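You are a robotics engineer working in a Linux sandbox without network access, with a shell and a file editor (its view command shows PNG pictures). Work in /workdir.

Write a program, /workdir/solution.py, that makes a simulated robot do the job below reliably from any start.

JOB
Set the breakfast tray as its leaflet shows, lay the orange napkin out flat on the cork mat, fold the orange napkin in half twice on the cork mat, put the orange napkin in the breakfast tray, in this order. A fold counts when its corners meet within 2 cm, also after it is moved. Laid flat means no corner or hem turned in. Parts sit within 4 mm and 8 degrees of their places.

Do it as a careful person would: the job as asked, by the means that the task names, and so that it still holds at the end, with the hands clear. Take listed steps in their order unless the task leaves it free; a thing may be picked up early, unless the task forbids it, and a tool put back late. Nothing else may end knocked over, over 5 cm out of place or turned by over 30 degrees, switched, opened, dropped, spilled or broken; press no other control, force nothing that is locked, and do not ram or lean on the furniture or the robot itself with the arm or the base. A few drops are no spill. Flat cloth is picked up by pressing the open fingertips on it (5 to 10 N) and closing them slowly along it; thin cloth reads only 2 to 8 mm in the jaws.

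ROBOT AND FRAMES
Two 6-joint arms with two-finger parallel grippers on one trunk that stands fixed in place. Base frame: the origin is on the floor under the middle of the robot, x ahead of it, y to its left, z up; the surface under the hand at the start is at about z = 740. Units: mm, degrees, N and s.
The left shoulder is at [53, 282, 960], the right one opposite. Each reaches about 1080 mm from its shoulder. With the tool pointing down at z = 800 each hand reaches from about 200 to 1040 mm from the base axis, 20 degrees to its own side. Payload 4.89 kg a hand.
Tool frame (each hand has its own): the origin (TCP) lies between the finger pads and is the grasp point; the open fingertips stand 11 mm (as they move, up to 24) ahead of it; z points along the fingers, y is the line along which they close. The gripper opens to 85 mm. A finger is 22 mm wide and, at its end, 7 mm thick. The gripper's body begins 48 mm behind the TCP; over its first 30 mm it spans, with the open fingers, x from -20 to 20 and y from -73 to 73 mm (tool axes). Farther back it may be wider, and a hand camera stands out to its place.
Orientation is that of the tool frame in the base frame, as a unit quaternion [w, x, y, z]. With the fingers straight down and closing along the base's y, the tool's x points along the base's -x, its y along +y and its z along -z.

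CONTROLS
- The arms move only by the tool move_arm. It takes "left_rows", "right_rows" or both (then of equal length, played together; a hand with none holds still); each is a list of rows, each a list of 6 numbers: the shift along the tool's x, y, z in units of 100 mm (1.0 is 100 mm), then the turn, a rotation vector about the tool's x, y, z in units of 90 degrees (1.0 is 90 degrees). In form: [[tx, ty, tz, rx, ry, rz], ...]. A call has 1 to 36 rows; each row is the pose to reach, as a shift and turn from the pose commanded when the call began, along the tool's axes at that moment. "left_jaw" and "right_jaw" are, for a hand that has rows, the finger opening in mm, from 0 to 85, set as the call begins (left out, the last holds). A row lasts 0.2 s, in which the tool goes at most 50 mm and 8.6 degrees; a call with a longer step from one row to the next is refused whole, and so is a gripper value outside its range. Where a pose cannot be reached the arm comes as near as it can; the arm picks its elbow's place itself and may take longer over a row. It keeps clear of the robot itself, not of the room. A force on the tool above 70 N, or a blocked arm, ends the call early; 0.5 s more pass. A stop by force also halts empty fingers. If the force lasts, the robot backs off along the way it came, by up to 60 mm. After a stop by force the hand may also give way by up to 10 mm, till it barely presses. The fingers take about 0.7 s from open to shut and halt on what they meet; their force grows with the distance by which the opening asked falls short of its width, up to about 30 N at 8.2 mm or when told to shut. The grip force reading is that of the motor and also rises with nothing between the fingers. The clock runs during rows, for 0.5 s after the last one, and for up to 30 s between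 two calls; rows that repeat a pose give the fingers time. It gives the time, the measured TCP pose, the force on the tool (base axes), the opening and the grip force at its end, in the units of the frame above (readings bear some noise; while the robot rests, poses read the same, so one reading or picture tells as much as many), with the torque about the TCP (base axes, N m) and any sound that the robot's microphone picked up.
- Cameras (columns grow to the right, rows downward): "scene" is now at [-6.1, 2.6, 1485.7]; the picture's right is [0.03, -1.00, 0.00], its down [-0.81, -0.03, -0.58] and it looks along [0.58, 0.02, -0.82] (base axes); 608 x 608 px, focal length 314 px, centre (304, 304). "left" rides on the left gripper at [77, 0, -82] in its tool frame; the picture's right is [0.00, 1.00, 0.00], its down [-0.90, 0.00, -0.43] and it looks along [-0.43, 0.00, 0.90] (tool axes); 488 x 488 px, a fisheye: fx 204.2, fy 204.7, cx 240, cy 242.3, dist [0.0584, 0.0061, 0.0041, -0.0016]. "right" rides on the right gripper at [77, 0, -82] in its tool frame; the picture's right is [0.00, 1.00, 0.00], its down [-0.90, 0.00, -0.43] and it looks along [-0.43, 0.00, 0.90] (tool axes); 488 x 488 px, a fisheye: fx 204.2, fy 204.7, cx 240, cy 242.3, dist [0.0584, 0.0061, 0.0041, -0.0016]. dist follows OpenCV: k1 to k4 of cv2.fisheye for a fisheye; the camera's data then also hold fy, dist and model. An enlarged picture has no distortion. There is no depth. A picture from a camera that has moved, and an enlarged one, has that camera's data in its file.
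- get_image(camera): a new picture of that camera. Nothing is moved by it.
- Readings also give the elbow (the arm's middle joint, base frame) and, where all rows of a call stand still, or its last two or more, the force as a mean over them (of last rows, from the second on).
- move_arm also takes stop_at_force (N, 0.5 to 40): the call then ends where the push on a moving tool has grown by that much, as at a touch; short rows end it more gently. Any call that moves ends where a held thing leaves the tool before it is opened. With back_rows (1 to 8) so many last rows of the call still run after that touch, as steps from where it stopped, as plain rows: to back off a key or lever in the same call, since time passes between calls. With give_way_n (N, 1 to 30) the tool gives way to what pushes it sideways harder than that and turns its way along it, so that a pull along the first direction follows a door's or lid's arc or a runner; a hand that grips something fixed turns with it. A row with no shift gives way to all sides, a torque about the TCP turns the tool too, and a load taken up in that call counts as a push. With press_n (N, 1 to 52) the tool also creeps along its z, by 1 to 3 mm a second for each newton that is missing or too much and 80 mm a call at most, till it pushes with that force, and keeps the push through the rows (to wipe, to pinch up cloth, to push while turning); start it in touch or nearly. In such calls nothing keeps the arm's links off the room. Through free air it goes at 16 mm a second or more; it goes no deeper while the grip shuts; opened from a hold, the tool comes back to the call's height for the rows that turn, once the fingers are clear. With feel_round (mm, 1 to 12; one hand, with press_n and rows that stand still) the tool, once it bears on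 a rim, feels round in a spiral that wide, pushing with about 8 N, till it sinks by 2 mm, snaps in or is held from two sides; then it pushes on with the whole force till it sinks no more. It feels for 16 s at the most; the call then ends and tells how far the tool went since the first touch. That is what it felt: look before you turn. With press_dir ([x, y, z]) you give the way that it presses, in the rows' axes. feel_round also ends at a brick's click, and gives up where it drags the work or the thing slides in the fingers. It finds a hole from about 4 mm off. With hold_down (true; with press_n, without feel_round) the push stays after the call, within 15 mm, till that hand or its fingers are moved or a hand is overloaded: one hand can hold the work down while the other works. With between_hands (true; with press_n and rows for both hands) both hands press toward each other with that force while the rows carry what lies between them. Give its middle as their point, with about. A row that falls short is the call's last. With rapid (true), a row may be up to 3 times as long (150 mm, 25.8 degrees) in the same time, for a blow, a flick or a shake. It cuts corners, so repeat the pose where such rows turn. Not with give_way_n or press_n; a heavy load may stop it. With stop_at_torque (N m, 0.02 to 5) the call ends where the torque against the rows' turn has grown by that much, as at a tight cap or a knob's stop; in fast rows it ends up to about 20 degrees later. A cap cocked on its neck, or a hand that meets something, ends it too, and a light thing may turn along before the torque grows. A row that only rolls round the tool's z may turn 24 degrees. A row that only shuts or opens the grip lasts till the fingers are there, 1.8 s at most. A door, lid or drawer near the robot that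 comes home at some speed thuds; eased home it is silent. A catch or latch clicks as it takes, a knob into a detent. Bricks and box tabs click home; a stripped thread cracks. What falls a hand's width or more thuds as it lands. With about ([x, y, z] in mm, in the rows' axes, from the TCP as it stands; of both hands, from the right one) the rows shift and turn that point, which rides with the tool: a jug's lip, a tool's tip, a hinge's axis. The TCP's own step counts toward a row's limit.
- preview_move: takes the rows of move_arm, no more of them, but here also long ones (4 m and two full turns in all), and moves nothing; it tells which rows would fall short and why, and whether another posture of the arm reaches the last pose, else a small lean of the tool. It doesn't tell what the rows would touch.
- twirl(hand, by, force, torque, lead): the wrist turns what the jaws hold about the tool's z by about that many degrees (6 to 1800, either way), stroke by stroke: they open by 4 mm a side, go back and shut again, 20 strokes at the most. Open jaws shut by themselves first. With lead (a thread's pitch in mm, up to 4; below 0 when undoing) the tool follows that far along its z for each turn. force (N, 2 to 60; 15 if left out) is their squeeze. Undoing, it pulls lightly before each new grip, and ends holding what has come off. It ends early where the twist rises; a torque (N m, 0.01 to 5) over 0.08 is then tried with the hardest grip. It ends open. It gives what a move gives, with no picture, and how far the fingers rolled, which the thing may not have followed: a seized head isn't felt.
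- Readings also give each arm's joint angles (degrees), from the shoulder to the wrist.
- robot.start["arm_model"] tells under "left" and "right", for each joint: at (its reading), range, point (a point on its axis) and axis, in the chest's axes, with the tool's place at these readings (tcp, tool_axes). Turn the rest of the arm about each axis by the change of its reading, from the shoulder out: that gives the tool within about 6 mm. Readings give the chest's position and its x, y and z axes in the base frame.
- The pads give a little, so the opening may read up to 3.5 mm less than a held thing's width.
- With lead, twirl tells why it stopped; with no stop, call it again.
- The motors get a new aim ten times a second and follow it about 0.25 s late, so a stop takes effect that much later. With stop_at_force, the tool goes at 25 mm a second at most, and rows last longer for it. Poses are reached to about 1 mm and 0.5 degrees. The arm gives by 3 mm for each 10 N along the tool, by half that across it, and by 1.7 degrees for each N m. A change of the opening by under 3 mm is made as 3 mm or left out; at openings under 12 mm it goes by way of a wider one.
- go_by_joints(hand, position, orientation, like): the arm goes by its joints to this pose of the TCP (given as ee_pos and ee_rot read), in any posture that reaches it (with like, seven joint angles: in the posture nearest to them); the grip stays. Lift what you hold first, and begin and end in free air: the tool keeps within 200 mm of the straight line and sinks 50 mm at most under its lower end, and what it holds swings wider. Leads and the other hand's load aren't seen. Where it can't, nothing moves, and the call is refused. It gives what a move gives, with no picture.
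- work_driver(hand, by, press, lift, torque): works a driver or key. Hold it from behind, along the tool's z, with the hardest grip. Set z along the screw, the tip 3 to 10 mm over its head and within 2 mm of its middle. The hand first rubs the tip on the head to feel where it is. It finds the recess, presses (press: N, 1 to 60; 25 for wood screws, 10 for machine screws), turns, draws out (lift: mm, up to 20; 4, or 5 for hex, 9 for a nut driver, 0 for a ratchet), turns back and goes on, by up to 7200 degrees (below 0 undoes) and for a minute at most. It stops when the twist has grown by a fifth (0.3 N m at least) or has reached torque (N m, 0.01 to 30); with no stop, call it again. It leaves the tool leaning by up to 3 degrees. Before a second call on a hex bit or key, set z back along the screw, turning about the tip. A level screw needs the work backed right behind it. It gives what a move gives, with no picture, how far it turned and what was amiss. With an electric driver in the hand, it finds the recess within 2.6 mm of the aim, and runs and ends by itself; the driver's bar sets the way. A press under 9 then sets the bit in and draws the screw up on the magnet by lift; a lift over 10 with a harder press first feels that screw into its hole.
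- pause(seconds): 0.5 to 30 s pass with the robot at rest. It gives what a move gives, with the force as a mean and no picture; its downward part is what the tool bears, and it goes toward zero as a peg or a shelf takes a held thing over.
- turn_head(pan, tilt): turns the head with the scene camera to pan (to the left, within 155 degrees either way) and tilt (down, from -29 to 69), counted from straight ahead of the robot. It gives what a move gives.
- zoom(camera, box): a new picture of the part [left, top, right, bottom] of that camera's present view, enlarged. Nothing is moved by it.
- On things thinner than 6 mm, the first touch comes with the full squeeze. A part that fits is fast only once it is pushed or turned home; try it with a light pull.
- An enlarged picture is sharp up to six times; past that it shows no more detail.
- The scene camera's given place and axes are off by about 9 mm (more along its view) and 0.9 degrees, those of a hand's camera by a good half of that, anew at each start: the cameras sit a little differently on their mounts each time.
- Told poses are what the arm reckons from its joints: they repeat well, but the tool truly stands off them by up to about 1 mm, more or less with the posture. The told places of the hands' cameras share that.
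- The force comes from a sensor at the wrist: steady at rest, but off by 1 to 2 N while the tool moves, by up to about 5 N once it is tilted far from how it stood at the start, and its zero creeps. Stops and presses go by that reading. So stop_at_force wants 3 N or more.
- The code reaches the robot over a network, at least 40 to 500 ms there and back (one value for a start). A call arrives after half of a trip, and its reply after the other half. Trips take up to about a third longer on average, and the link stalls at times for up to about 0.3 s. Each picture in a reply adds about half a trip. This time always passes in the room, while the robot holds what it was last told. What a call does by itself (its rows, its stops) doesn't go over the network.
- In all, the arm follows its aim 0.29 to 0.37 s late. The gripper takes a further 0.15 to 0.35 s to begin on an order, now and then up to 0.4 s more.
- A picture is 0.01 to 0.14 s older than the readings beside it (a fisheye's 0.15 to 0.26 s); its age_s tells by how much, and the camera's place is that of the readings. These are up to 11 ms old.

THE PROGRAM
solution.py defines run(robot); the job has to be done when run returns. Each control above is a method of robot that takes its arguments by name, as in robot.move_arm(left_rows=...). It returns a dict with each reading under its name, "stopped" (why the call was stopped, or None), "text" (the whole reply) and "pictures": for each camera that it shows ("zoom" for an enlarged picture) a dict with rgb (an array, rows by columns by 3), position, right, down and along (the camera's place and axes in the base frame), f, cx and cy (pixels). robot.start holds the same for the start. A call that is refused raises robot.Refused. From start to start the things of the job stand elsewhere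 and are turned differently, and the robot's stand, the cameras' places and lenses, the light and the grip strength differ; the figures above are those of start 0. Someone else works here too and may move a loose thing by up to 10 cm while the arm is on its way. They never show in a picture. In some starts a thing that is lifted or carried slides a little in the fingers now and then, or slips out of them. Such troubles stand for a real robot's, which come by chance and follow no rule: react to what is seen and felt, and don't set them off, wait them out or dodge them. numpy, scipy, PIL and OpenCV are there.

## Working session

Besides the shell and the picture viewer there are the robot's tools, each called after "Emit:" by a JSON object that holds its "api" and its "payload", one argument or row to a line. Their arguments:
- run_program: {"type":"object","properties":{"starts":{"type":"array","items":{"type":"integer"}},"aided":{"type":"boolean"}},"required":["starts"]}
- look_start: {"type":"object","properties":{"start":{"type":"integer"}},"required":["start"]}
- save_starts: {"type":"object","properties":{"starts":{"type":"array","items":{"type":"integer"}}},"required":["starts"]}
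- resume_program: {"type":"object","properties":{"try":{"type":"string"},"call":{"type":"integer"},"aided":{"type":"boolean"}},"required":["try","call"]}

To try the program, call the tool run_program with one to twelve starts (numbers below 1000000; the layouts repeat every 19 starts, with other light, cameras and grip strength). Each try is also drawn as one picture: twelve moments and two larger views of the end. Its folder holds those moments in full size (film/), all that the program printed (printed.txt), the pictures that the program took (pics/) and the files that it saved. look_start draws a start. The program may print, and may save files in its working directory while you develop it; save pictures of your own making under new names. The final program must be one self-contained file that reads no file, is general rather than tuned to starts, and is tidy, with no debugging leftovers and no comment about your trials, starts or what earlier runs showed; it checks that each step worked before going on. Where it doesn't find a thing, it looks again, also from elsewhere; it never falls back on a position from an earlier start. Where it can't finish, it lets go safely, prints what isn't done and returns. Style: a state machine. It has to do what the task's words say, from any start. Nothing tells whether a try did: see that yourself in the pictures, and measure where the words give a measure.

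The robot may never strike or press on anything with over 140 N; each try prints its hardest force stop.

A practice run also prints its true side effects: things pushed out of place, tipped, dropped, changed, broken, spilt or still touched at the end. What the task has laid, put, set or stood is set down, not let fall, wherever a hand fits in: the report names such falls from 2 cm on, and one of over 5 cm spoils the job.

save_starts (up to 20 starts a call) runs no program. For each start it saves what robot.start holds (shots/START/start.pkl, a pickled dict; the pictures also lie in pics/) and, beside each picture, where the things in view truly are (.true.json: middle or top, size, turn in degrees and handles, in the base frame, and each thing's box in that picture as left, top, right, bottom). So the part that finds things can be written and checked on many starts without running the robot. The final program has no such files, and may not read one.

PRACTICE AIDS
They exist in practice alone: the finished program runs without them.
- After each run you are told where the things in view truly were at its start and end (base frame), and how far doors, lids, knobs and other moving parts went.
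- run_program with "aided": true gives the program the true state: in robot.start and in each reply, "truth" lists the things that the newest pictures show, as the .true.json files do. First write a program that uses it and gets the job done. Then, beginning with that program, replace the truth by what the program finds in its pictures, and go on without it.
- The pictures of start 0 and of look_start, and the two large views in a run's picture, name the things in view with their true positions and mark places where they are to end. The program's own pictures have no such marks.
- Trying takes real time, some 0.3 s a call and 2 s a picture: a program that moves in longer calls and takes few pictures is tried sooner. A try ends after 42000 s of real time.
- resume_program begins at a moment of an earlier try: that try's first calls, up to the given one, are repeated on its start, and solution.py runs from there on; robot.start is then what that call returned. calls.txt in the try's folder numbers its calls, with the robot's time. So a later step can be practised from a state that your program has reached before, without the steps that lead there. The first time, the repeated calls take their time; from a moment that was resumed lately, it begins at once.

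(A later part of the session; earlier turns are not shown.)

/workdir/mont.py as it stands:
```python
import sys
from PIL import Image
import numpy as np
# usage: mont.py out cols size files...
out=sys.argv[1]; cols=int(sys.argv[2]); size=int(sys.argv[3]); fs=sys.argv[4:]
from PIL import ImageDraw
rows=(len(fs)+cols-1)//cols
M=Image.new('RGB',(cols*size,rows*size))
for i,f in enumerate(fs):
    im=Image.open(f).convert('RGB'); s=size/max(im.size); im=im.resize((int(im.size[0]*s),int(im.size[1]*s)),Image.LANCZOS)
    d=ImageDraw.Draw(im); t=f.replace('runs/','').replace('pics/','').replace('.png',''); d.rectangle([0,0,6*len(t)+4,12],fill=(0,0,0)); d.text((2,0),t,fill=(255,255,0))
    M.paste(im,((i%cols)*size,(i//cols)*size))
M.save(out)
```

Emit:
{"api": "run_program", "payload": {
  "starts": [133,134,135,136,137,138,139,140,143,1010,500107,1017],
  "aided": true
}}

```text
start 133: the program ran to its end; ended at 531 s after 281 calls; force stops 0; side effects: none; picture: runs/072_start133/film.png
truly, at the start (base frame, mm): egg cup middle [620.0, -327.0, 763.0], turned -99.0 degrees; boiled egg middle [646.0, -479.0, 767.0], turned 27.0 degrees; salt pot middle [620.0, -168.0, 768.0], turned 9.0 degrees; pepper pot middle [616.0, -104.0, 768.0], turned 99.0 degrees; little jam jar middle [578.0, -243.0, 762.0], turned 9.0 degrees; orange napkin middle [728.0, 420.0, 760.0], its own corners [[690.0, 433.0, 743.0], [741.0, 335.0, 743.0], [767.0, 536.0, 752.0], [696.0, 510.0, 740.0]], 22% lying open; cork mat top [763.0, 125.0, 743.0], turned -90.0 degrees; breakfast tray top [788.0, -220.0, 746.0], turned -90.0 degrees; egg ring middle [606.0, -402.0, 746.0], turned -90.0 degrees; breakfast tray middle [788.0, -260.0, 752.0], turned -90.0 degrees
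truly, at the end (base frame, mm): egg cup middle [868.0, -381.0, 769.0], turned -98.0 degrees; boiled egg middle [867.0, -381.0, 797.0], turned 22.0 degrees; salt pot middle [756.0, -380.0, 774.0], turned 9.0 degrees; pepper pot middle [704.0, -380.0, 774.0], turned 100.0 degrees; little jam jar middle [810.0, -381.0, 768.0], turned 11.0 degrees; orange napkin middle [769.0, -230.0, 749.0], its own corners [[713.0, -146.0, 750.0], [717.0, -149.0, 747.0], [715.0, -151.0, 747.0], [727.0, -159.0, 750.0]], 26% lying open; cork mat top [763.0, 125.0, 743.0], turned -90.0 degrees; breakfast tray top [787.0, -220.0, 746.0], turned -90.0 degrees; rack post middle [643.0, 870.0, 872.0], turned -90.0 degrees; egg ring middle [606.0, -402.0, 746.0], turned -90.0 degrees
steps 4

start 134: the program ran to its end; ended at 745 s after 338 calls; force stops 0; side effects: none; picture: runs/072_start134/film.png
truly, at the start (base frame, mm): egg cup middle [499.0, -271.0, 763.0], turned -81.0 degrees; boiled egg middle [518.0, -383.0, 771.0], turned -94.0 degrees; salt pot middle [513.0, -181.0, 768.0], turned -163.0 degrees; pepper pot middle [530.0, -61.0, 768.0], turned -5.0 degrees; little jam jar middle [514.0, -456.0, 762.0], turned 66.0 degrees; orange napkin middle [657.0, 455.0, 758.0], its own corners [[615.0, 467.0, 745.0], [640.0, 379.0, 741.0], [657.0, 536.0, 756.0], [643.0, 545.0, 741.0]], 20% lying open; cork mat top [663.0, 175.0, 743.0], turned -90.0 degrees; breakfast tray top [688.0, -170.0, 746.0], turned -90.0 degrees; breakfast tray middle [688.0, -210.0, 752.0], turned -90.0 degrees; egg ring middle [518.0, -383.0, 746.0], turned -94.0 degrees; breakfast tray leaflet middle [981.0, -173.0, 873.0], turned -92.0 degrees
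truly, at the end (base frame, mm): egg cup middle [769.0, -329.0, 769.0], turned -81.0 degrees; boiled egg middle [769.0, -329.0, 797.0], turned -94.0 degrees; salt pot middle [657.0, -329.0, 774.0], turned -164.0 degrees; pepper pot middle [604.0, -328.0, 774.0], turned -8.0 degrees; little jam jar middle [711.0, -329.0, 768.0], turned 61.0 degrees; orange napkin middle [664.0, -185.0, 750.0], its own corners [[596.0, -106.0, 752.0], [602.0, -116.0, 748.0], [602.0, -114.0, 747.0], [598.0, -110.0, 754.0]], 26% lying open; cork mat top [663.0, 175.0, 743.0], turned -90.0 degrees; breakfast tray top [688.0, -170.0, 746.0], turned -90.0 degrees; egg ring middle [517.0, -384.0, 746.0], turned -94.0 degrees; brownie middle [588.0, -762.0, 762.0], turned -87.0 degrees
steps 4

start 135: the program ran to its end; ended at 793 s after 408 calls; force stops 0; side effects: none; picture: runs/072_start135/film.png
truly, at the start (base frame, mm): egg cup middle [447.0, -326.0, 763.0], turned 118.0 degrees; boiled egg middle [447.0, -642.0, 767.0], turned 97.0 degrees; salt pot middle [469.0, -488.0, 768.0], turned 155.0 degrees; pepper pot middle [407.0, -242.0, 768.0], turned 135.0 degrees; little jam jar middle [456.0, -409.0, 762.0], turned 104.0 degrees; orange napkin middle [592.0, 258.0, 761.0], its own corners [[566.0, 282.0, 741.0], [604.0, 178.0, 743.0], [542.0, 284.0, 741.0], [581.0, 364.0, 741.0]], 19% lying open; cork mat top [613.0, -25.0, 743.0], turned -90.0 degrees; breakfast tray top [638.0, -370.0, 746.0], turned -90.0 degrees; breakfast tray middle [638.0, -410.0, 752.0], turned -90.0 degrees; egg ring middle [456.0, -552.0, 746.0], turned -90.0 degrees
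truly, at the end (base frame, mm): egg cup middle [718.0, -531.0, 769.0], turned 118.0 degrees; boiled egg middle [718.0, -531.0, 797.0], turned 97.0 degrees; salt pot middle [606.0, -529.0, 774.0], turned 154.0 degrees; pepper pot middle [553.0, -530.0, 774.0], turned 135.0 degrees; little jam jar middle [661.0, -531.0, 768.0], turned 103.0 degrees; orange napkin middle [611.0, -387.0, 749.0], its own corners [[540.0, -319.0, 752.0], [554.0, -327.0, 754.0], [542.0, -318.0, 748.0], [542.0, -319.0, 747.0]], 26% lying open; cork mat top [613.0, -25.0, 743.0], turned -90.0 degrees; breakfast tray top [637.0, -370.0, 746.0], turned -90.0 degrees; rack post middle [563.0, 720.0, 872.0], turned -90.0 degrees; rack post middle [633.0, 720.0, 872.0], turned -90.0 degrees; egg ring middle [456.0, -552.0, 746.0], turned -90.0 degrees; rack post middle [703.0, 720.0, 872.0], turned -90.0 degrees
steps 4

start 136: the program ran to its end; ended at 544 s after 281 calls; force stops 0; side effects: none; picture: runs/072_start136/film.png
truly, at the start (base frame, mm): egg cup middle [571.0, -322.0, 763.0], turned 68.0 degrees; boiled egg middle [648.0, -474.0, 771.0], turned -109.0 degrees; salt pot middle [564.0, -122.0, 768.0], turned -96.0 degrees; pepper pot middle [552.0, -204.0, 768.0], turned -65.0 degrees; little jam jar middle [555.0, -532.0, 762.0], turned -89.0 degrees; orange napkin middle [789.0, 430.0, 760.0], its own corners [[772.0, 451.0, 741.0], [757.0, 347.0, 742.0], [908.0, 485.0, 741.0], [836.0, 514.0, 741.0]], 26% lying open; cork mat top [713.0, 125.0, 743.0], turned -90.0 degrees; breakfast tray top [738.0, -220.0, 746.0], turned -90.0 degrees; egg ring middle [648.0, -474.0, 746.0], turned -109.0 degrees; breakfast tray middle [738.0, -260.0,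 752.0], turned -90.0 degrees
truly, at the end (base frame, mm): egg cup middle [821.0, -379.0, 769.0], turned 57.0 degrees; boiled egg middle [821.0, -379.0, 797.0], turned -106.0 degrees; salt pot middle [708.0, -380.0, 774.0], turned -96.0 degrees; pepper pot middle [655.0, -380.0, 774.0], turned -65.0 degrees; little jam jar middle [762.0, -380.0, 768.0], turned -89.0 degrees; orange napkin middle [732.0, -218.0, 750.0], its own corners [[681.0, -133.0, 748.0], [692.0, -154.0, 748.0], [693.0, -133.0, 754.0], [688.0, -127.0, 749.0]], 26% lying open; cork mat top [713.0, 125.0, 743.0], turned -90.0 degrees; breakfast tray top [739.0, -220.0, 746.0], turned -90.0 degrees; rack post middle [593.0, 870.0, 872.0], turned -90.0 degrees; egg ring middle [648.0, -475.0, 746.0], turned -108.0 degrees; rack post middle [663.0, 870.0, 872.0], turned -90.0 degrees
steps 4

start 137: the program ran to its end; ended at 526 s after 269 calls; force stops 0; side effects: none; picture: runs/072_start137/film.png
truly, at the start (base frame, mm): egg cup middle [506.0, -329.0, 763.0], turned -80.0 degrees; boiled egg middle [517.0, -405.0, 771.0], turned -71.0 degrees; salt pot middle [478.0, -104.0, 768.0], turned 72.0 degrees; pepper pot middle [605.0, -482.0, 768.0], turned 123.0 degrees; little jam jar middle [509.0, -222.0, 762.0], turned -91.0 degrees; orange napkin middle [658.0, 467.0, 762.0], its own corners [[655.0, 504.0, 741.0], [620.0, 389.0, 741.0], [645.0, 458.0, 795.0], [721.0, 575.0, 741.0]], 23% lying open; cork mat top [663.0, 125.0, 743.0], turned -90.0 degrees; breakfast tray top [688.0, -220.0, 746.0], turned -90.0 degrees; egg ring middle [517.0, -405.0, 746.0], turned -71.0 degrees; breakfast tray middle [688.0, -260.0, 752.0], turned -90.0 degrees
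truly, at the end (base frame, mm): egg cup middle [769.0, -380.0, 769.0], turned -79.0 degrees; boiled egg middle [769.0, -380.0, 797.0], turned -71.0 degrees; salt pot middle [657.0, -380.0, 774.0], turned 72.0 degrees; pepper pot middle [606.0, -379.0, 774.0], turned 123.0 degrees; little jam jar middle [711.0, -380.0, 768.0], turned -91.0 degrees; orange napkin middle [685.0, -227.0, 750.0], its own corners [[631.0, -148.0, 757.0], [631.0, -144.0, 747.0], [627.0, -151.0, 747.0], [649.0, -152.0, 766.0]], 24% lying open; cork mat top [663.0, 125.0, 743.0], turned -90.0 degrees; breakfast tray top [688.0, -220.0, 746.0], turned -90.0 degrees; rack post middle [543.0, 870.0, 872.0], turned -90.0 degrees; egg ring middle [517.0, -406.0, 746.0], turned -71.0 degrees; rack post middle [613.0, 870.0, 872.0], turned -90.0 degrees; brownie middle [588.0, -812.0, 762.0], turned -87.0 degrees
steps 4

start 138: the program ran to its end; ended at 752 s after 342 calls; force stops 0; side effects: none; picture: runs/072_start138/film.png
truly, at the start (base frame, mm): egg cup middle [664.0, -596.0, 763.0], turned -92.0 degrees; boiled egg middle [548.0, -504.0, 771.0], turned -95.0 degrees; salt pot middle [573.0, -223.0, 768.0], turned 11.0 degrees; pepper pot middle [561.0, -445.0, 768.0], turned 94.0 degrees; little jam jar middle [560.0, -346.0, 762.0], turned -82.0 degrees; orange napkin middle [692.0, 333.0, 762.0], its own corners [[673.0, 370.0, 742.0], [653.0, 260.0, 742.0], [642.0, 349.0, 786.0], [725.0, 424.0, 741.0]], 18% lying open; cork mat top [713.0, 25.0, 743.0], turned -90.0 degrees; breakfast tray top [738.0, -320.0, 746.0], turned -90.0 degrees; egg ring middle [548.0, -504.0, 746.0], turned -95.0 degrees; breakfast tray middle [738.0, -360.0, 752.0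], turned -90.0 degrees
truly, at the end (base frame, mm): egg cup middle [819.0, -480.0, 769.0], turned -96.0 degrees; boiled egg middle [818.0, -480.0, 797.0], turned -126.0 degrees; salt pot middle [707.0, -480.0, 774.0], turned 11.0 degrees; pepper pot middle [653.0, -480.0, 774.0], turned 94.0 degrees; little jam jar middle [760.0, -480.0, 768.0], turned -81.0 degrees; orange napkin middle [736.0, -327.0, 750.0], its own corners [[689.0, -238.0, 748.0], [695.0, -242.0, 747.0], [694.0, -242.0, 747.0], [691.0, -244.0, 749.0]], 26% lying open; cork mat top [713.0, 25.0, 743.0], turned -90.0 degrees; breakfast tray top [738.0, -320.0, 746.0], turned -90.0 degrees; rack post middle [593.0, 770.0, 872.0], turned -90.0 degrees; rack post middle [663.0, 770.0, 872.0], turned -90.0 degrees; egg ring middle [548.0, -505.0, 746.0], turned -95.0 degrees; rack post middle [733.0, 770.0, 872.0], turned -90.0 degrees
steps 4

start 139: the program ran to its end; ended at 613 s after 298 calls; force stops 0; side effects: none; picture: runs/072_start139/film.png
truly, at the start (base frame, mm): egg cup middle [621.0, -341.0, 763.0], turned 27.0 degrees; boiled egg middle [601.0, -432.0, 771.0], turned -120.0 degrees; salt pot middle [612.0, -111.0, 768.0], turned -59.0 degrees; pepper pot middle [629.0, -175.0, 768.0], turned 30.0 degrees; little jam jar middle [602.0, -254.0, 762.0], turned -90.0 degrees; orange napkin middle [739.0, 422.0, 762.0], its own corners [[727.0, 463.0, 741.0], [718.0, 348.0, 740.0], [724.0, 442.0, 770.0], [795.0, 525.0, 741.0]], 20% lying open; cork mat top [763.0, 125.0, 743.0], turned -90.0 degrees; breakfast tray top [788.0, -220.0, 746.0], turned -90.0 degrees; egg ring middle [601.0, -432.0, 746.0], turned -120.0 degrees; breakfast tray middle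 [788.0, -260.0, 752.0], turned -90.0 degrees; breakfast tray leaflet middle [1060.0, -267.0, 873.0], turned -92.0 degrees
truly, at the end (base frame, mm): egg cup middle [868.0, -379.0, 769.0], turned 27.0 degrees; boiled egg middle [868.0, -379.0, 797.0], turned -121.0 degrees; salt pot middle [756.0, -380.0, 774.0], turned -59.0 degrees; pepper pot middle [704.0, -379.0, 774.0], turned 30.0 degrees; little jam jar middle [810.0, -379.0, 768.0], turned -91.0 degrees; orange napkin middle [783.0, -227.0, 749.0], its own corners [[736.0, -145.0, 747.0], [737.0, -143.0, 749.0], [731.0, -140.0, 750.0], [733.0, -142.0, 752.0]], 26% lying open; cork mat top [763.0, 125.0, 743.0], turned -90.0 degrees; breakfast tray top [787.0, -220.0, 746.0], turned -90.0 degrees; egg ring middle [601.0, -432.0, 746.0], turned -120.0 degrees; rack post middle [643.0, 870.0, 872.0], turned -90.0 degrees
steps 4

start 140: the program ran to its end; ended at 545 s after 294 calls; force stops 0; side effects: none; picture: runs/072_start140/film.png
truly, at the start (base frame, mm): egg cup middle [556.0, -425.0, 763.0], turned -90.0 degrees; boiled egg middle [548.0, -316.0, 767.0], turned 102.0 degrees; salt pot middle [523.0, -228.0, 768.0], turned -170.0 degrees; pepper pot middle [577.0, -231.0, 768.0], turned 34.0 degrees; little jam jar middle [612.0, -629.0, 762.0], turned -178.0 degrees; orange napkin middle [715.0, 349.0, 760.0], its own corners [[705.0, 367.0, 741.0], [676.0, 255.0, 743.0], [681.0, 328.0, 787.0], [772.0, 451.0, 741.0]], 22% lying open; cork mat top [713.0, 25.0, 743.0], turned -90.0 degrees; breakfast tray top [738.0, -320.0, 746.0], turned -90.0 degrees; egg ring middle [556.0, -502.0, 746.0], turned -90.0 degrees; breakfast tray middle [738.0, -360.0, 752.0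], turned -90.0 degrees
truly, at the end (base frame, mm): egg cup middle [818.0, -480.0, 769.0], turned -75.0 degrees; boiled egg middle [818.0, -480.0, 797.0], turned 103.0 degrees; salt pot middle [709.0, -479.0, 774.0], turned -170.0 degrees; pepper pot middle [655.0, -479.0, 774.0], turned 34.0 degrees; little jam jar middle [761.0, -479.0, 768.0], turned -178.0 degrees; orange napkin middle [721.0, -328.0, 749.0], its own corners [[664.0, -251.0, 748.0], [656.0, -252.0, 748.0], [654.0, -256.0, 749.0], [664.0, -251.0, 747.0]], 27% lying open; cork mat top [713.0, 25.0, 743.0], turned -90.0 degrees; breakfast tray top [738.0, -320.0, 746.0], turned -90.0 degrees; rack post middle [593.0, 770.0, 872.0], turned -90.0 degrees; rack post middle [663.0, 770.0, 872.0], turned -90.0 degrees; egg ring middle [556.0, -502.0, 746.0], turned -90.0 degrees; rack post middle [733.0, 770.0, 872.0], turned -90.0 degrees
steps 4

start 143: the program ran to its end; ended at 977 s after 535 calls; force stops 0; side effects: none; picture: runs/072_start143/film.png
truly, at the start (base frame, mm): egg cup middle [304.0, -320.0, 763.0], turned -86.0 degrees; boiled egg middle [357.0, -513.0, 767.0], turned -100.0 degrees; salt pot middle [276.0, -90.0, 768.0], turned -67.0 degrees; pepper pot middle [273.0, -212.0, 768.0], turned 132.0 degrees; little jam jar middle [332.0, -235.0, 762.0], turned -95.0 degrees; orange napkin middle [418.0, 458.0, 762.0], its own corners [[398.0, 476.0, 741.0], [432.0, 374.0, 743.0], [368.0, 499.0, 754.0], [418.0, 560.0, 741.0]], 17% lying open; cork mat top [463.0, 125.0, 743.0], turned -90.0 degrees; breakfast tray top [488.0, -220.0, 746.0], turned -90.0 degrees; breakfast tray leaflet middle [796.0, -88.0, 873.0], turned -82.0 degrees; breakfast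 tray middle [488.0, -260.0, 752.0], turned -90.0 degrees
truly, at the end (base frame, mm): egg cup middle [566.0, -380.0, 769.0], turned -123.0 degrees; boiled egg middle [567.0, -380.0, 797.0], turned -98.0 degrees; salt pot middle [453.0, -379.0, 774.0], turned -67.0 degrees; pepper pot middle [401.0, -378.0, 774.0], turned 132.0 degrees; little jam jar middle [507.0, -378.0, 768.0], turned -100.0 degrees; orange napkin middle [472.0, -217.0, 749.0], its own corners [[453.0, -125.0, 748.0], [454.0, -123.0, 747.0], [449.0, -120.0, 758.0], [452.0, -121.0, 759.0]], 27% lying open; cork mat top [463.0, 125.0, 743.0], turned -90.0 degrees; breakfast tray top [486.0, -220.0, 746.0], turned -90.0 degrees; rack post middle [553.0, 870.0, 872.0], turned -90.0 degrees; lemon square middle [488.0, -812.0, 762.0], turned -92.0 degrees; brownie middle [388.0, -812.0, 762.0], turned -87.0 degrees; egg ring middle [306.0, -402.0, 746.0], turned -90.0 degrees
steps 4

start 1010: the program ran to its end; ended at 595 s after 306 calls; force stops 0; side effects: none; picture: runs/072_start1010/film.png
truly, at the start (base frame, mm): egg cup middle [571.0, -322.0, 763.0], turned 68.0 degrees; boiled egg middle [647.0, -475.0, 771.0], turned -109.0 degrees; salt pot middle [564.0, -122.0, 768.0], turned -96.0 degrees; pepper pot middle [552.0, -205.0, 768.0], turned -65.0 degrees; little jam jar middle [554.0, -532.0, 762.0], turned -89.0 degrees; orange napkin middle [789.0, 429.0, 760.0], its own corners [[772.0, 451.0, 741.0], [758.0, 347.0, 742.0], [908.0, 485.0, 741.0], [837.0, 514.0, 741.0]], 26% lying open; cork mat top [713.0, 125.0, 743.0], turned -90.0 degrees; breakfast tray top [738.0, -220.0, 746.0], turned -90.0 degrees; egg ring middle [647.0, -475.0, 746.0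], turned -109.0 degrees; breakfast tray middle [738.0, -260.0, 752.0], turned -90.0 degrees; breakfast tray leaflet middle [1030.0, -212.0, 873.0], turned -92.0 degrees
truly, at the end (base frame, mm): egg cup middle [818.0, -381.0, 769.0], turned 53.0 degrees; boiled egg middle [818.0, -381.0, 797.0], turned -106.0 degrees; salt pot middle [706.0, -381.0, 774.0], turned -96.0 degrees; pepper pot middle [653.0, -381.0, 774.0], turned -64.0 degrees; little jam jar middle [760.0, -381.0, 768.0], turned -89.0 degrees; orange napkin middle [717.0, -237.0, 749.0], its own corners [[646.0, -169.0, 747.0], [647.0, -171.0, 747.0], [643.0, -169.0, 749.0], [643.0, -166.0, 748.0]], 26% lying open; cork mat top [713.0, 125.0, 743.0], turned -90.0 degrees; breakfast tray top [737.0, -221.0, 746.0], turned -90.0 degrees; egg ring middle [647.0, -475.0, 746.0], turned -109.0 degrees
steps 4

start 500107: the program ran to its end; ended at 698 s after 294 calls; force stops 0; side effects: none; picture: runs/072_start500107/film.png
truly, at the start (base frame, mm): egg cup middle [520.0, -323.0, 763.0], turned -87.0 degrees; boiled egg middle [601.0, -479.0, 767.0], turned 123.0 degrees; salt pot middle [511.0, -108.0, 768.0], turned 157.0 degrees; pepper pot middle [503.0, -186.0, 768.0], turned -158.0 degrees; little jam jar middle [469.0, -261.0, 762.0], turned 178.0 degrees; orange napkin middle [660.0, 465.0, 761.0], its own corners [[627.0, 489.0, 742.0], [660.0, 382.0, 741.0], [742.0, 443.0, 750.0], [662.0, 570.0, 741.0]], 22% lying open; cork mat top [663.0, 125.0, 743.0], turned -90.0 degrees; breakfast tray top [688.0, -220.0, 746.0], turned -90.0 degrees; breakfast tray middle [688.0, -260.0, 752.0], turned -90.0 degrees; egg ring middle [506.0, -402.0, 746.0],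 turned -90.0 degrees; breakfast tray leaflet middle [1007.0, -174.0, 873.0], turned -88.0 degrees
truly, at the end (base frame, mm): egg cup middle [767.0, -379.0, 769.0], turned -51.0 degrees; boiled egg middle [767.0, -379.0, 797.0], turned 125.0 degrees; salt pot middle [655.0, -379.0, 774.0], turned 157.0 degrees; pepper pot middle [602.0, -379.0, 774.0], turned -157.0 degrees; little jam jar middle [710.0, -378.0, 768.0], turned 179.0 degrees; orange napkin middle [661.0, -236.0, 749.0], its own corners [[589.0, -169.0, 749.0], [588.0, -168.0, 750.0], [585.0, -170.0, 751.0], [588.0, -173.0, 748.0]], 26% lying open; cork mat top [663.0, 125.0, 743.0], turned -90.0 degrees; breakfast tray top [687.0, -220.0, 746.0], turned -90.0 degrees; rack post middle [543.0, 870.0, 872.0], turned -90.0 degrees; egg ring middle [506.0, -402.0, 746.0], turned -90.0 degrees; rack post middle [613.0, 870.0, 872.0], turned -90.0 degrees; brownie middle [588.0, -812.0, 762.0], turned -87.0 degrees
steps 4

start 1017: the program ran to its end; ended at 1236 s after 566 calls; force stops 0; side effects: none; picture: runs/072_start1017/film.png
truly, at the start (base frame, mm): egg cup middle [304.0, -320.0, 763.0], turned -86.0 degrees; boiled egg middle [357.0, -513.0, 767.0], turned -100.0 degrees; salt pot middle [276.0, -90.0, 768.0], turned -67.0 degrees; pepper pot middle [273.0, -212.0, 768.0], turned 132.0 degrees; little jam jar middle [332.0, -235.0, 762.0], turned -95.0 degrees; orange napkin middle [419.0, 458.0, 762.0], its own corners [[398.0, 476.0, 741.0], [432.0, 374.0, 743.0], [368.0, 499.0, 754.0], [419.0, 560.0, 741.0]], 17% lying open; cork mat top [463.0, 125.0, 743.0], turned -90.0 degrees; breakfast tray top [488.0, -220.0, 746.0], turned -90.0 degrees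; breakfast tray middle [488.0, -260.0, 752.0], turned -90.0 degrees; breakfast tray leaflet middle [796.0, -89.0, 873.0], turned -82.0 degrees; egg ring middle [306.0, -402.0, 746.0], turned -90.0 degrees
truly, at the end (base frame, mm): egg cup middle [568.0, -379.0, 769.0], turned -87.0 degrees; boiled egg middle [569.0, -379.0, 797.0], turned -100.0 degrees; salt pot middle [456.0, -379.0, 774.0], turned -66.0 degrees; pepper pot middle [403.0, -379.0, 774.0], turned 112.0 degrees; little jam jar middle [510.0, -379.0, 768.0], turned -95.0 degrees; orange napkin middle [590.0, 115.0, 749.0], its own corners [[620.0, 233.0, 751.0], [477.0, 99.0, 746.0], [545.0, -65.0, 744.0], [540.0, 188.0, 744.0]], 43% lying open; cork mat top [463.0, 125.0, 743.0], turned -90.0 degrees; breakfast tray top [487.0, -220.0, 746.0], turned -90.0 degrees; rack post middle [483.0, 870.0, 872.0], turned -90.0 degrees; rack post middle [553.0, 870.0, 872.0], turned -90.0 degrees; lemon square middle [488.0, -812.0, 762.0], turned -92.0 degrees; brownie middle [388.0, -812.0, 762.0], turned -87.0 degrees; egg ring middle [306.0, -402.0, 746.0], turned -90.0 degrees
steps 1
```

```bash
cd /workdir && mkdir -p keep/dev072 && cp dev/*.py keep/dev072/ && python3 cu.py 072; python3 lagt.py 072; ./story 072 | cut -c1-900
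```

```text
072 1010 1: 9/0  0: 2/0  3: 1/0  2: 0/0  op0.97 v4 [2, 3, 4, 3] >9 >9 >6
072 1017 1: 3/0  0: 0/0  3:10/0  2: 1/0  op0.98 v9 [6, 9, 6, 8] >28 >22
        1: 5/3  2: 1/4  3:14/17 0: 0/1  op0.97 v5 [5, 5, 5, 6] >46
072 133 2: 8/0  1: 1/0  0: 0/0  3:11/0  op0.97 v11 [7, 11, 4, 11]
        2: 8/0  1: 1/0  0: 1/0  3:10/0  op0.97 v11 [7, 11, 4, 10] >18 >18 >19
072 134 2: 3/0  1: 8/0  0: 0/-2 3: 2/1  op0.99 v13
        2: 3/0  1:10/0  0: 0/0  3: 3/1  op0.97 v15 [7, 15, 4, 5]
        2: 2/0  1: 0/0  0: 1/0  3: 2/1  op0.99 v8 [4, 8, 3, 6] >15 >15 >12
072 135 0: 0/13 1:24/12 2:18/2  3:13/9  op0.93 v19
        3: 1/0  2: 0/1  1:14/0  0: 0/0  op0.98 v11 [7, 5, 11, 4]
        3: 2/0  2: 0/1  1:12/0  0: 1/0  op0.99 v12 [5, 3, 12, 4] >15 >15 >16
072 136 1:24/0  0: 0/0  3:13/2  2: 0/0  op0.95 v14 [12, 14, 2, 4]
        1:21/0  0: 0/0  3:13/2  2: 0/0  op0.95 v12 [11, 12, 2, 4] >28 >28 >27
072 137 2: 1/3  1: 0/0  0: 7/0  3: 4/11 op0.98 v9 [3, 9, 3, 15]
        2: 0/3  1: 0/0  0: 8/0  3: 1/7  op0.98 v9 [2, 9, 3, 13] >31 >31 >29
072 138 3:11/10 0: 0/0  1:32/1  2:32/13 op0.89 v16
        2: 0/8  1: 0/0  0: 5/0  3: 4/0  op0.98 v9 [9, 3, 2, 9] >12 >12 >7
072 139 0: 0/1  1: 0/1  2: 4/0  3: 0/2  op0.98 v8 [8, 5, 2, 6] >9 >9 >8
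072 140 3: 2/10 0: 0/5  1: 6/1  2: 2/0  op0.98 v6 [3, 6, 4, 5] >8 >8 >11
072 143 2:86/0  3:47/10 0:35/4  1: 0/33 op0.84 v10
        1: 2/0  0: 0/0  3: 4/0  2: 0/0  op1.0 v8 [7, 8, 4, 3] >20 >14 >12
072 500107 3: 5/0  0: 1/9  1: 7/2  2: 0/0  op0.99 v9 [9, 1, 3, 3] >14 >14 >5
072 1010 [ 3.  3.  0.  8.  5.  1.  8. -0.  2.] [2. 1. 0. 5. 4. 1. 2. 4. 2.] [-3. -1.]
072 133 [ 6. -0.  1. 11.  6.  3.  3. -9.  3.] [  2.  -2.   0.   5.   3.   3.  -6. -13.   3.] [-7. -4.]
072 134 [-2.  1.  1.  9. 10.  4.  5.  6.  7.] [-2. -0.  1.  8.  6.  5.  4.  4.  7.] [-2. -3.]
072 135 [  2.   2.   0.  -0. -11.   7.   9.  -1.   5.] [  1.  -0.   1.  -8. -12.   7.   0.   2.   5.] [-8. -1.]
072 136 [18. 16. -1. 27.  8. -1. 27.  2.  6.] [19. 15.  0. 26.  9.  1. 21.  3.  6.] [-1.  1.]
072 137 [ 12.  -0.   0.  18.   1.   8.  12. -21.  19.] [  8.  -3.   0.   4.  -3.  10.   3. -22.  19.] [-15.  -5.]
072 138 [ 2.  1.  0.  7. 10.  1.  0.  1.  3.] [ 0. -1.  0.  2.  6.  1. -3.  2.  2.] [-5. -4.]
072 139 [3. 1. 1. 4. 7. 3. 5. 2. 5.] [ 2. -0.  2.  3.  6.  3.  2.  4.  5.] [-1. -1.]
072 140 [3. 1. 1. 0. 8. 1. 0. 7. 2.] [ 0.  0.  1. -2.  8.  1. -6.  9.  2.] [-2. -0.]
072 143 [ 1.  2.  0.  7.  4. 11.  4.  8. 11.] [-2. -0.  1.  1.  3. 12. -0.  6. 11.] [-7. -1.]
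072 500107 [ 7.  1.  1. 11.  0.  1. 14. -2.  2.] [ 4. -1.  1.  5. -0.  2.  3.  3.  3.] [-6. -1.]
median [[ 3.  1.  0.  8.  6.  3.  5.  1.  5.]
 [ 2. -0.  1.  4.  4.  3.  2.  3.  5.]]
sd [[5. 4. 1. 7. 6. 3. 7. 8. 5.]
 [6. 5. 1. 8. 6. 4. 7. 9. 5.]]
072_start133   [281 530.8s r1490 (.22) s P P choose pick carry seat!S!S check S P choose find INS heap(.22) draw(.26) draw(.56) X(.54) INS(.56) sides(.52) spread!S(.63) slide_back(.97) INS inspect_corners(.97) INS inspect_corners fold_once{5,26}(.49) check_strip{295}(.51) scoop_end(.51) fold_twice{18}(.27) press_top_corner{18}(.26) check_tray serve(.26) check_served{19}
072_start134   [338 744.7s r2131 (.2) s P P P S P choose find INS heap(.21) draw(.32) draw(.43) X(.39) X(.54) X(.44) X(.71) INS(.72) sides(.66) spread!S(.62) slide_back(.99) INS slide_back(.97) INS inspect_corners(.99) INS inspect_corners fold_once{3,8}(.5) check_strip{295}(.52) scoop_end(.51) fold_twice{14}(.26) press_top_corner{14}(.26) check_tray serve(.26) check_served{12}
072_start135   [408 792.6s r1936 (.19) s choose pick carry seat start_over searchs P choose pick carry seat!S!S check P choose tell_salt pick carry seat!S check choose pick carry seat!S check choose find INS heap(.19) draw(.3) draw(.39) X(.63) INS(.64) sides(.58) spread!S(.6) slide_back(.93) INS turn_over(.85) X(.75) INS(.76) sides(.69) spread!S(.67) slide_back(.98) INS inspect_corners(.0) INS(.99) inspect_corners fold_once{4,16}(.49) check_strip{298}(.51) scoop_end(.5) fold_twice{15}(.26) press_top_corner{15}(.26) check_tray serve(.26) check_served{16}
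072_start136   [281 543.8s r1469 (.26) s P P choose pick carry seat!S!S check S P choose find INS heap(.27) draw(.32) draw(.42) X(.6) INS(.6) sides(.53) spread!S(.58) slide_back(.95) INS inspect_corners(.95) INS inspect_corners fold_once{9,24}(.47) check_strip{293}(.48) scoop_end(.48) fold_twice{28}(.25) press_top_corner{28}(.25) check_tray serve(.26) check_served{27}
072_start137   [269 525.7s r1405 (.23) s P P P choose tell_salt pick carry seat!S check P choose find INS heap(.23) draw(.35) draw(.54) X(.61) INS(.61) sides(.55) spread!S(.61) slide_back(.98) INS inspect_corners(.98) INS inspect_corners fold_once{10,25}(.49) check_strip{288}(.5) scoop_end(.49) fold_twice{31}(.26) press_top_corner{31}(.26) check_tray serve(.24) check_served{29}
072_start138   [342 752.3s r2113 (.18) s choose pick choose look_at_suspect s P P P choose tell_salt pick carry seat!S!S check choose pick carry seat!S check choose find INS heap(.19) draw(.3) draw(.37) X(.53) X(.66) INS(.68) sides(.6) spread!S(.54) slide_back(.89) INS turn_over(.81) X(.73) INS(.73) sides(.65) spread!S(.66) slide_back(.98) INS inspect_corners fold_once{2,10}(.49) check_strip{295}(.52) scoop_end(.51) fold_twice{12}(.27) press_top_corner{12}(.27) check_tray serve(.25) check_served{7}
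072_start139   [298 613.3s r1697 (.2) s P P choose pick start_over searchs P S choose pick carry seat!S!S check choose find INS heap(.18) draw(.3) draw(.44) X(.42) X(.73) INS(.75) sides(.68) spread!S(.65) slide_back(.98) INS inspect_corners fold_once{4,11}(.48) check_strip{292}(.52) scoop_end(.52) fold_twice{9}(.26) press_top_corner{9}(.26) check_tray serve(.26) check_served{8}
072_start140   [294 545.5s r1525 (.22) s choose pick!S!S start_over searchs P P P S P choose find INS heap(.22) draw(.24) draw(.59) X(.55) X(.74) INS(.74) sides(.66) spread!S(.66) slide_back(.98) INS inspect_corners fold_once{8,8}(.49) check_strip{295}(.52) scoop_end(.51) fold_twice{8}(.26) press_top_corner{8}(.27) check_tray serve(.27) check_served{11}
072_start143   [535 977.0s r2614 (.17) s choose pick start_over searchs choose pick carry seat!S!S check choose pick carry seat!S check choose pick carry seat!S!S!S!S!S!S!S!S!S!S!S!S!S!S start_over!S searchs choose pick carry seat!S!S!S check choose tell_salt pick carry seat!S check choose pick carry seat start_over!S searchs P choose find INS heap(.19) draw(.25) draw(.23) draw(.34) X(.44) X(.55) X(.47) INS(.48) INS sides(.41) spread!S(.51) slide_back(.84) INS turn_over(.77) X(.72) INS(.73) sides(.64) spread!S(.67) slide_back(.0) INS inspect_corners fold_once{2,14}(.49) check_strip{296} sweep_end(.48) fold_twice{20}(.27) press_top_corner{14}(.27) check_tray serve(.26) check_served{12}
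072_start1010   [306 594.7s r1931 (.26) s P choose pick carry seat!S check P S choose pick carry seat!S check choose find INS heap(.25) draw(.31) draw(.32) X(.44) X(.45) X(.43) X(.73) INS(.74) sides(.67) spread!S(.67) slide_back(.98) INS(.97) inspect_corners fold_once{4,7}(.49) check_strip{298}(.5) scoop_end(.5) fold_twice{10}(.26) press_top_corner{10}(.26) check_tray serve(.26) check_served{6}
072_start1017   [566 1236.3s r4246 (.17) s P choose pick carry seat!S!S check P S choose pick carry seat!S!S check choose find INS heap(.18) draw(.18) draw(.26) draw(.37) X(.34) X(.36) X(.42) X(.27) next_edge regroup(.27) draw(.31) draw(.45) X(.56) INS(.57) sides(.54) spread!S(.61) slide_back(.98) INS inspect_corners fold_once{6,6}(.49) check_strip{298}(.5) sweep_end(.47) fold_twice{28}(.26) press_top_corner{22}(.27) INS heap(.24) draw(.33) draw(.32) draw(.42) X(.37) X(.34) regroup(.34) draw(.35) X(.4) X(.75) INS(.76) sides(.7) spread!S(.64) slide_back(.97) INS inspect_corners fold_once{7,29}(.49) check_strip{297}(.53) sweep_end(.44) fold_twice{46}(.25) INS heap(.24) draw(.41) X
072_start500107   [294 697.4s r1785 (.22) s choose pick start_over searchs P P P S P choose find INS heap(.24) draw(.32) draw(.46) X(.58) X(.73) INS(.74) sides(.67) spread!S(.62) slide_back(.99) INS inspect_corners fold_once{8,10}(.49) check_strip{298}(.49) scoop_end(.49) fold_twice{14}(.26) press_top_corner{14}(.26) check_tray serve(.26) check_served{5}
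```

```bash
cd /workdir && for s in 136 137; do grep -n "STATE\|-> cloth\|RESULT\|GAPS" runs/072_start$s/log.txt | sed -n '/slide_back/,$p' | cut -c1-230; done; ls runs/072_start136 | tr '\n' ' '
```

```text
339:STATE slide_back
348:STATE inspect_napkin
351:    -> cloth 8 area 0.988 [([853.0, 271.0], 94), ([560.0, 281.0], 94), ([539.0, 4.0], 88)]
352:RESULT inspect_napkin sides [295.3 283.4 304.4 282.6] gaps [12.2 13.5  1.8  2.5] | open 0.94 top 757.0 z [744. 744. 744. 746.] d01,12,23,30,02,13 [281.3 270.2 277.7 293.1 412.1 380.6]
353:STATE inspect_corners
356:    -> cloth 9 area 0.033 
357:GAPS FR FL NL NR [12, 14, 2, 4]
369:STATE inspect_napkin
372:    -> cloth 10 area 0.995 [([854.0, 269.0], 91), ([560.0, 281.0], 94), ([539.0, 3.0], 88)]
373:RESULT inspect_napkin sides [296.2 286.6 303.4 282.5] gaps [10.8 12.1  2.2  2.9] | open 0.95 top 754.0 z [744. 744. 744. 746.] d01,12,23,30,02,13 [279.7 275.1 277.7 294.1 412.8 383.2]
374:STATE inspect_corners
377:    -> cloth 11 area 0.032 
378:GAPS FR FL NL NR [11, 12, 2, 4]
379:STATE fold_once
398:RESULT fold_once sides [296.2 286.6 303.4 282.5] gaps [10.8 12.1  2.2  2.9] | open 0.47 top 766.0 z [746. 748. 726. 734.] d01,12,23,30,02,13 [ 24.1 281.9   9.2 294.9 299.5 277.4]
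399:STATE check_strip
407:    -> cloth 12 area 0.495 [([763.0, 33.0], 87), ([758.0, 181.0], 88), ([473.0, 166.0], 102), ([468.0, 34.0], 89)]
408:RESULT check_strip sides [302.8 151.7 281.  137. ] gaps [3.4 0.6 8.9 2.5] | open 0.48 top 769.0 z [747. 749. 717. 730.] d01,12,23,30,02,13 [ 24.1 273.9  13.9 293.  291.3 275.7]
410:STATE scoop_end
422:STATE fold_twice
438:    -> cloth 16 area 0.271 [([762.0, 32.0], 90), ([767.0, 175.0], 91), ([618.0, 183.0], 83), ([619.0, 28.0], 91)]
439:RESULT fold_twice sides [148.3 150.3 158.1 152.2] gaps [0.5 8.4 2.3 5.3] | open 0.25 top 773.0 z [744. 745. 753. 744.] d01,12,23,30,02,13 [24.1 28.4 10.9 11.4 18.7 27.9]
441:STATE press_top_corner
450:    -> cloth 18 area 0.271 [([761.0, 31.0], 90), ([767.0, 174.0], 92), ([619.0, 184.0], 84), ([619.0, 27.0], 92)]
451:RESULT press_top_corner sides [148.4 150.3 157.8 152.3] gaps [0.6 8.  2.2 5.4] | open 0.25 top 773.0 z [744. 745. 751. 744.] d01,12,23,30,02,13 [24.1 27.9  9.3 11.4 17.8 27.9]
453:STATE check_tray
459:STATE serve
475:STATE check_served
478:    -> cloth 20 area 0.266 [([794.0, -301.0], 110), ([823.0, -170.0], 93), ([688.0, -126.0], 89), ([646.0, -272.0], 87)]
479:RESULT check_served sides [150.6 149.8 148.9 157.8] gaps [12.1  3.1  4.4  3.9] | open 0.26 top 777.0 z [748. 748. 754. 749.] d01,12,23,30,02,13 [23.7 21.9  9.3  9.3 13.4 27.3]
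331:STATE slide_back
340:STATE inspect_napkin
343:    -> cloth 8 area 1.010 [([797.0, -21.0], 85), ([795.0, 272.0], 92), ([504.0, 262.0], 90), ([504.0, -22.0], 86)]
344:RESULT inspect_napkin sides [297.8 287.4 300.1 290.5] gaps [3.  9.1 3.2 2.8] | open 0.99 top 755.0 z [744. 744. 747. 755.] d01,12,23,30,02,13 [290.1 293.  288.1 281.2 405.9 408.9]
345:STATE inspect_corners
348:    -> cloth 9 area 0.029 
349:GAPS FR FL NL NR [3, 9, 3, 15]
357:STATE inspect_napkin
360:    -> cloth 10 area 1.013 [([798.0, -21.0], 85), ([796.0, 273.0], 93), ([504.0, 262.0], 89), ([503.0, -22.0], 87)]
361:RESULT inspect_napkin sides [298.2 287.2 299.8 292.2] gaps [2.4 8.6 3.2 2.9] | open 0.98 top 753.0 z [744. 744. 747. 751.] d01,12,23,30,02,13 [290.1 293.  291.  283.1 405.9 412.3]
362:STATE inspect_corners
365:    -> cloth 11 area 0.030 
366:GAPS FR FL NL NR [2, 9, 3, 13]
367:STATE fold_once
386:RESULT fold_once sides [298.2 287.2 299.8 292.2] gaps [2.4 8.6 3.2 2.9] | open 0.49 top 763.0 z [726. 744. 744. 712.] d01,12,23,30,02,13 [287.7   9.8 281.1  25.2 278.6 290.4]
387:STATE check_strip
393:    -> cloth 12 area 0.515 [([717.0, 34.0], 83), ([708.0, 180.0], 92), ([420.0, 165.0], 101), ([414.0, 28.0], 67)]
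394:RESULT check_strip sides [298.  148.7 291.  149.1] gaps [0.1 4.2 9.9 3.6] | open 0.5 top 757.0 z [729. 744. 744. 712.] d01,12,23,30,02,13 [287.5   9.8 274.8  26.2 278.4 284.1]
396:STATE scoop_end
408:STATE fold_twice
423:    -> cloth 16 area 0.268 [([713.0, 31.0], 109), ([719.0, 181.0], 91), ([577.0, 181.0], 88), ([582.0, 29.0], 95)]
424:RESULT fold_twice sides [154.3 156.1 147.  150.6] gaps [12.1  1.7  3.9  9.2] | open 0.26 top 769.0 z [754. 744. 744. 763.] d01,12,23,30,02,13 [11.4 12.  30.9 24.9 19.9 28.4]
426:STATE press_top_corner
435:    -> cloth 18 area 0.268 [([711.0, 30.0], 114), ([717.0, 183.0], 91), ([575.0, 181.0], 88), ([581.0, 29.0], 96)]
436:RESULT press_top_corner sides [153.5 156.2 147.7 150. ] gaps [11.9  1.5  3.8  8.5] | open 0.26 top 769.0 z [752. 744. 744. 763.] d01,12,23,30,02,13 [10.2 12.  30.9 25.8 19.9 28.4]
438:STATE check_tray
444:STATE serve
462:STATE check_served
465:    -> cloth 20 area 0.251 [([766.0, -172.0], 98), ([630.0, -146.0], 90), ([602.0, -282.0], 90)]
466:RESULT check_served sides [148.3 152.3 147.7 141.8] gaps [14.4  8.8  3.3  1.2] | open 0.24 top 769.0 z [757. 747. 747. 766.] d01,12,23,30,02,13 [10.8  8.1 29.1 20.5 11.2 27.4]
c01w.jpg c02w.jpg c03w.jpg c04w.jpg c05w.jpg c06w.jpg c07w.jpg c08w.jpg c09h.jpg c10w.jpg c11h.jpg c12w.jpg c13z.jpg c14g.jpg c15s.jpg c16w.jpg c17z.jpg c18w.jpg c19z.jpg c20w.jpg c21z.jpg cal.pkl calls.txt film film.png log.txt pics printed.txt solution.py 
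```

```bash
cd /workdir && A=runs/072_start136; B=runs/072_start137; python3 mont.py pics/m.png 4 440 $A/c08w.jpg $A/c10w.jpg $A/c12w.jpg $A/c16w.jpg $B/c10w.jpg $B/c11h.jpg $B/c12w.jpg $B/c18w.jpg
```

```text
(no output)
```

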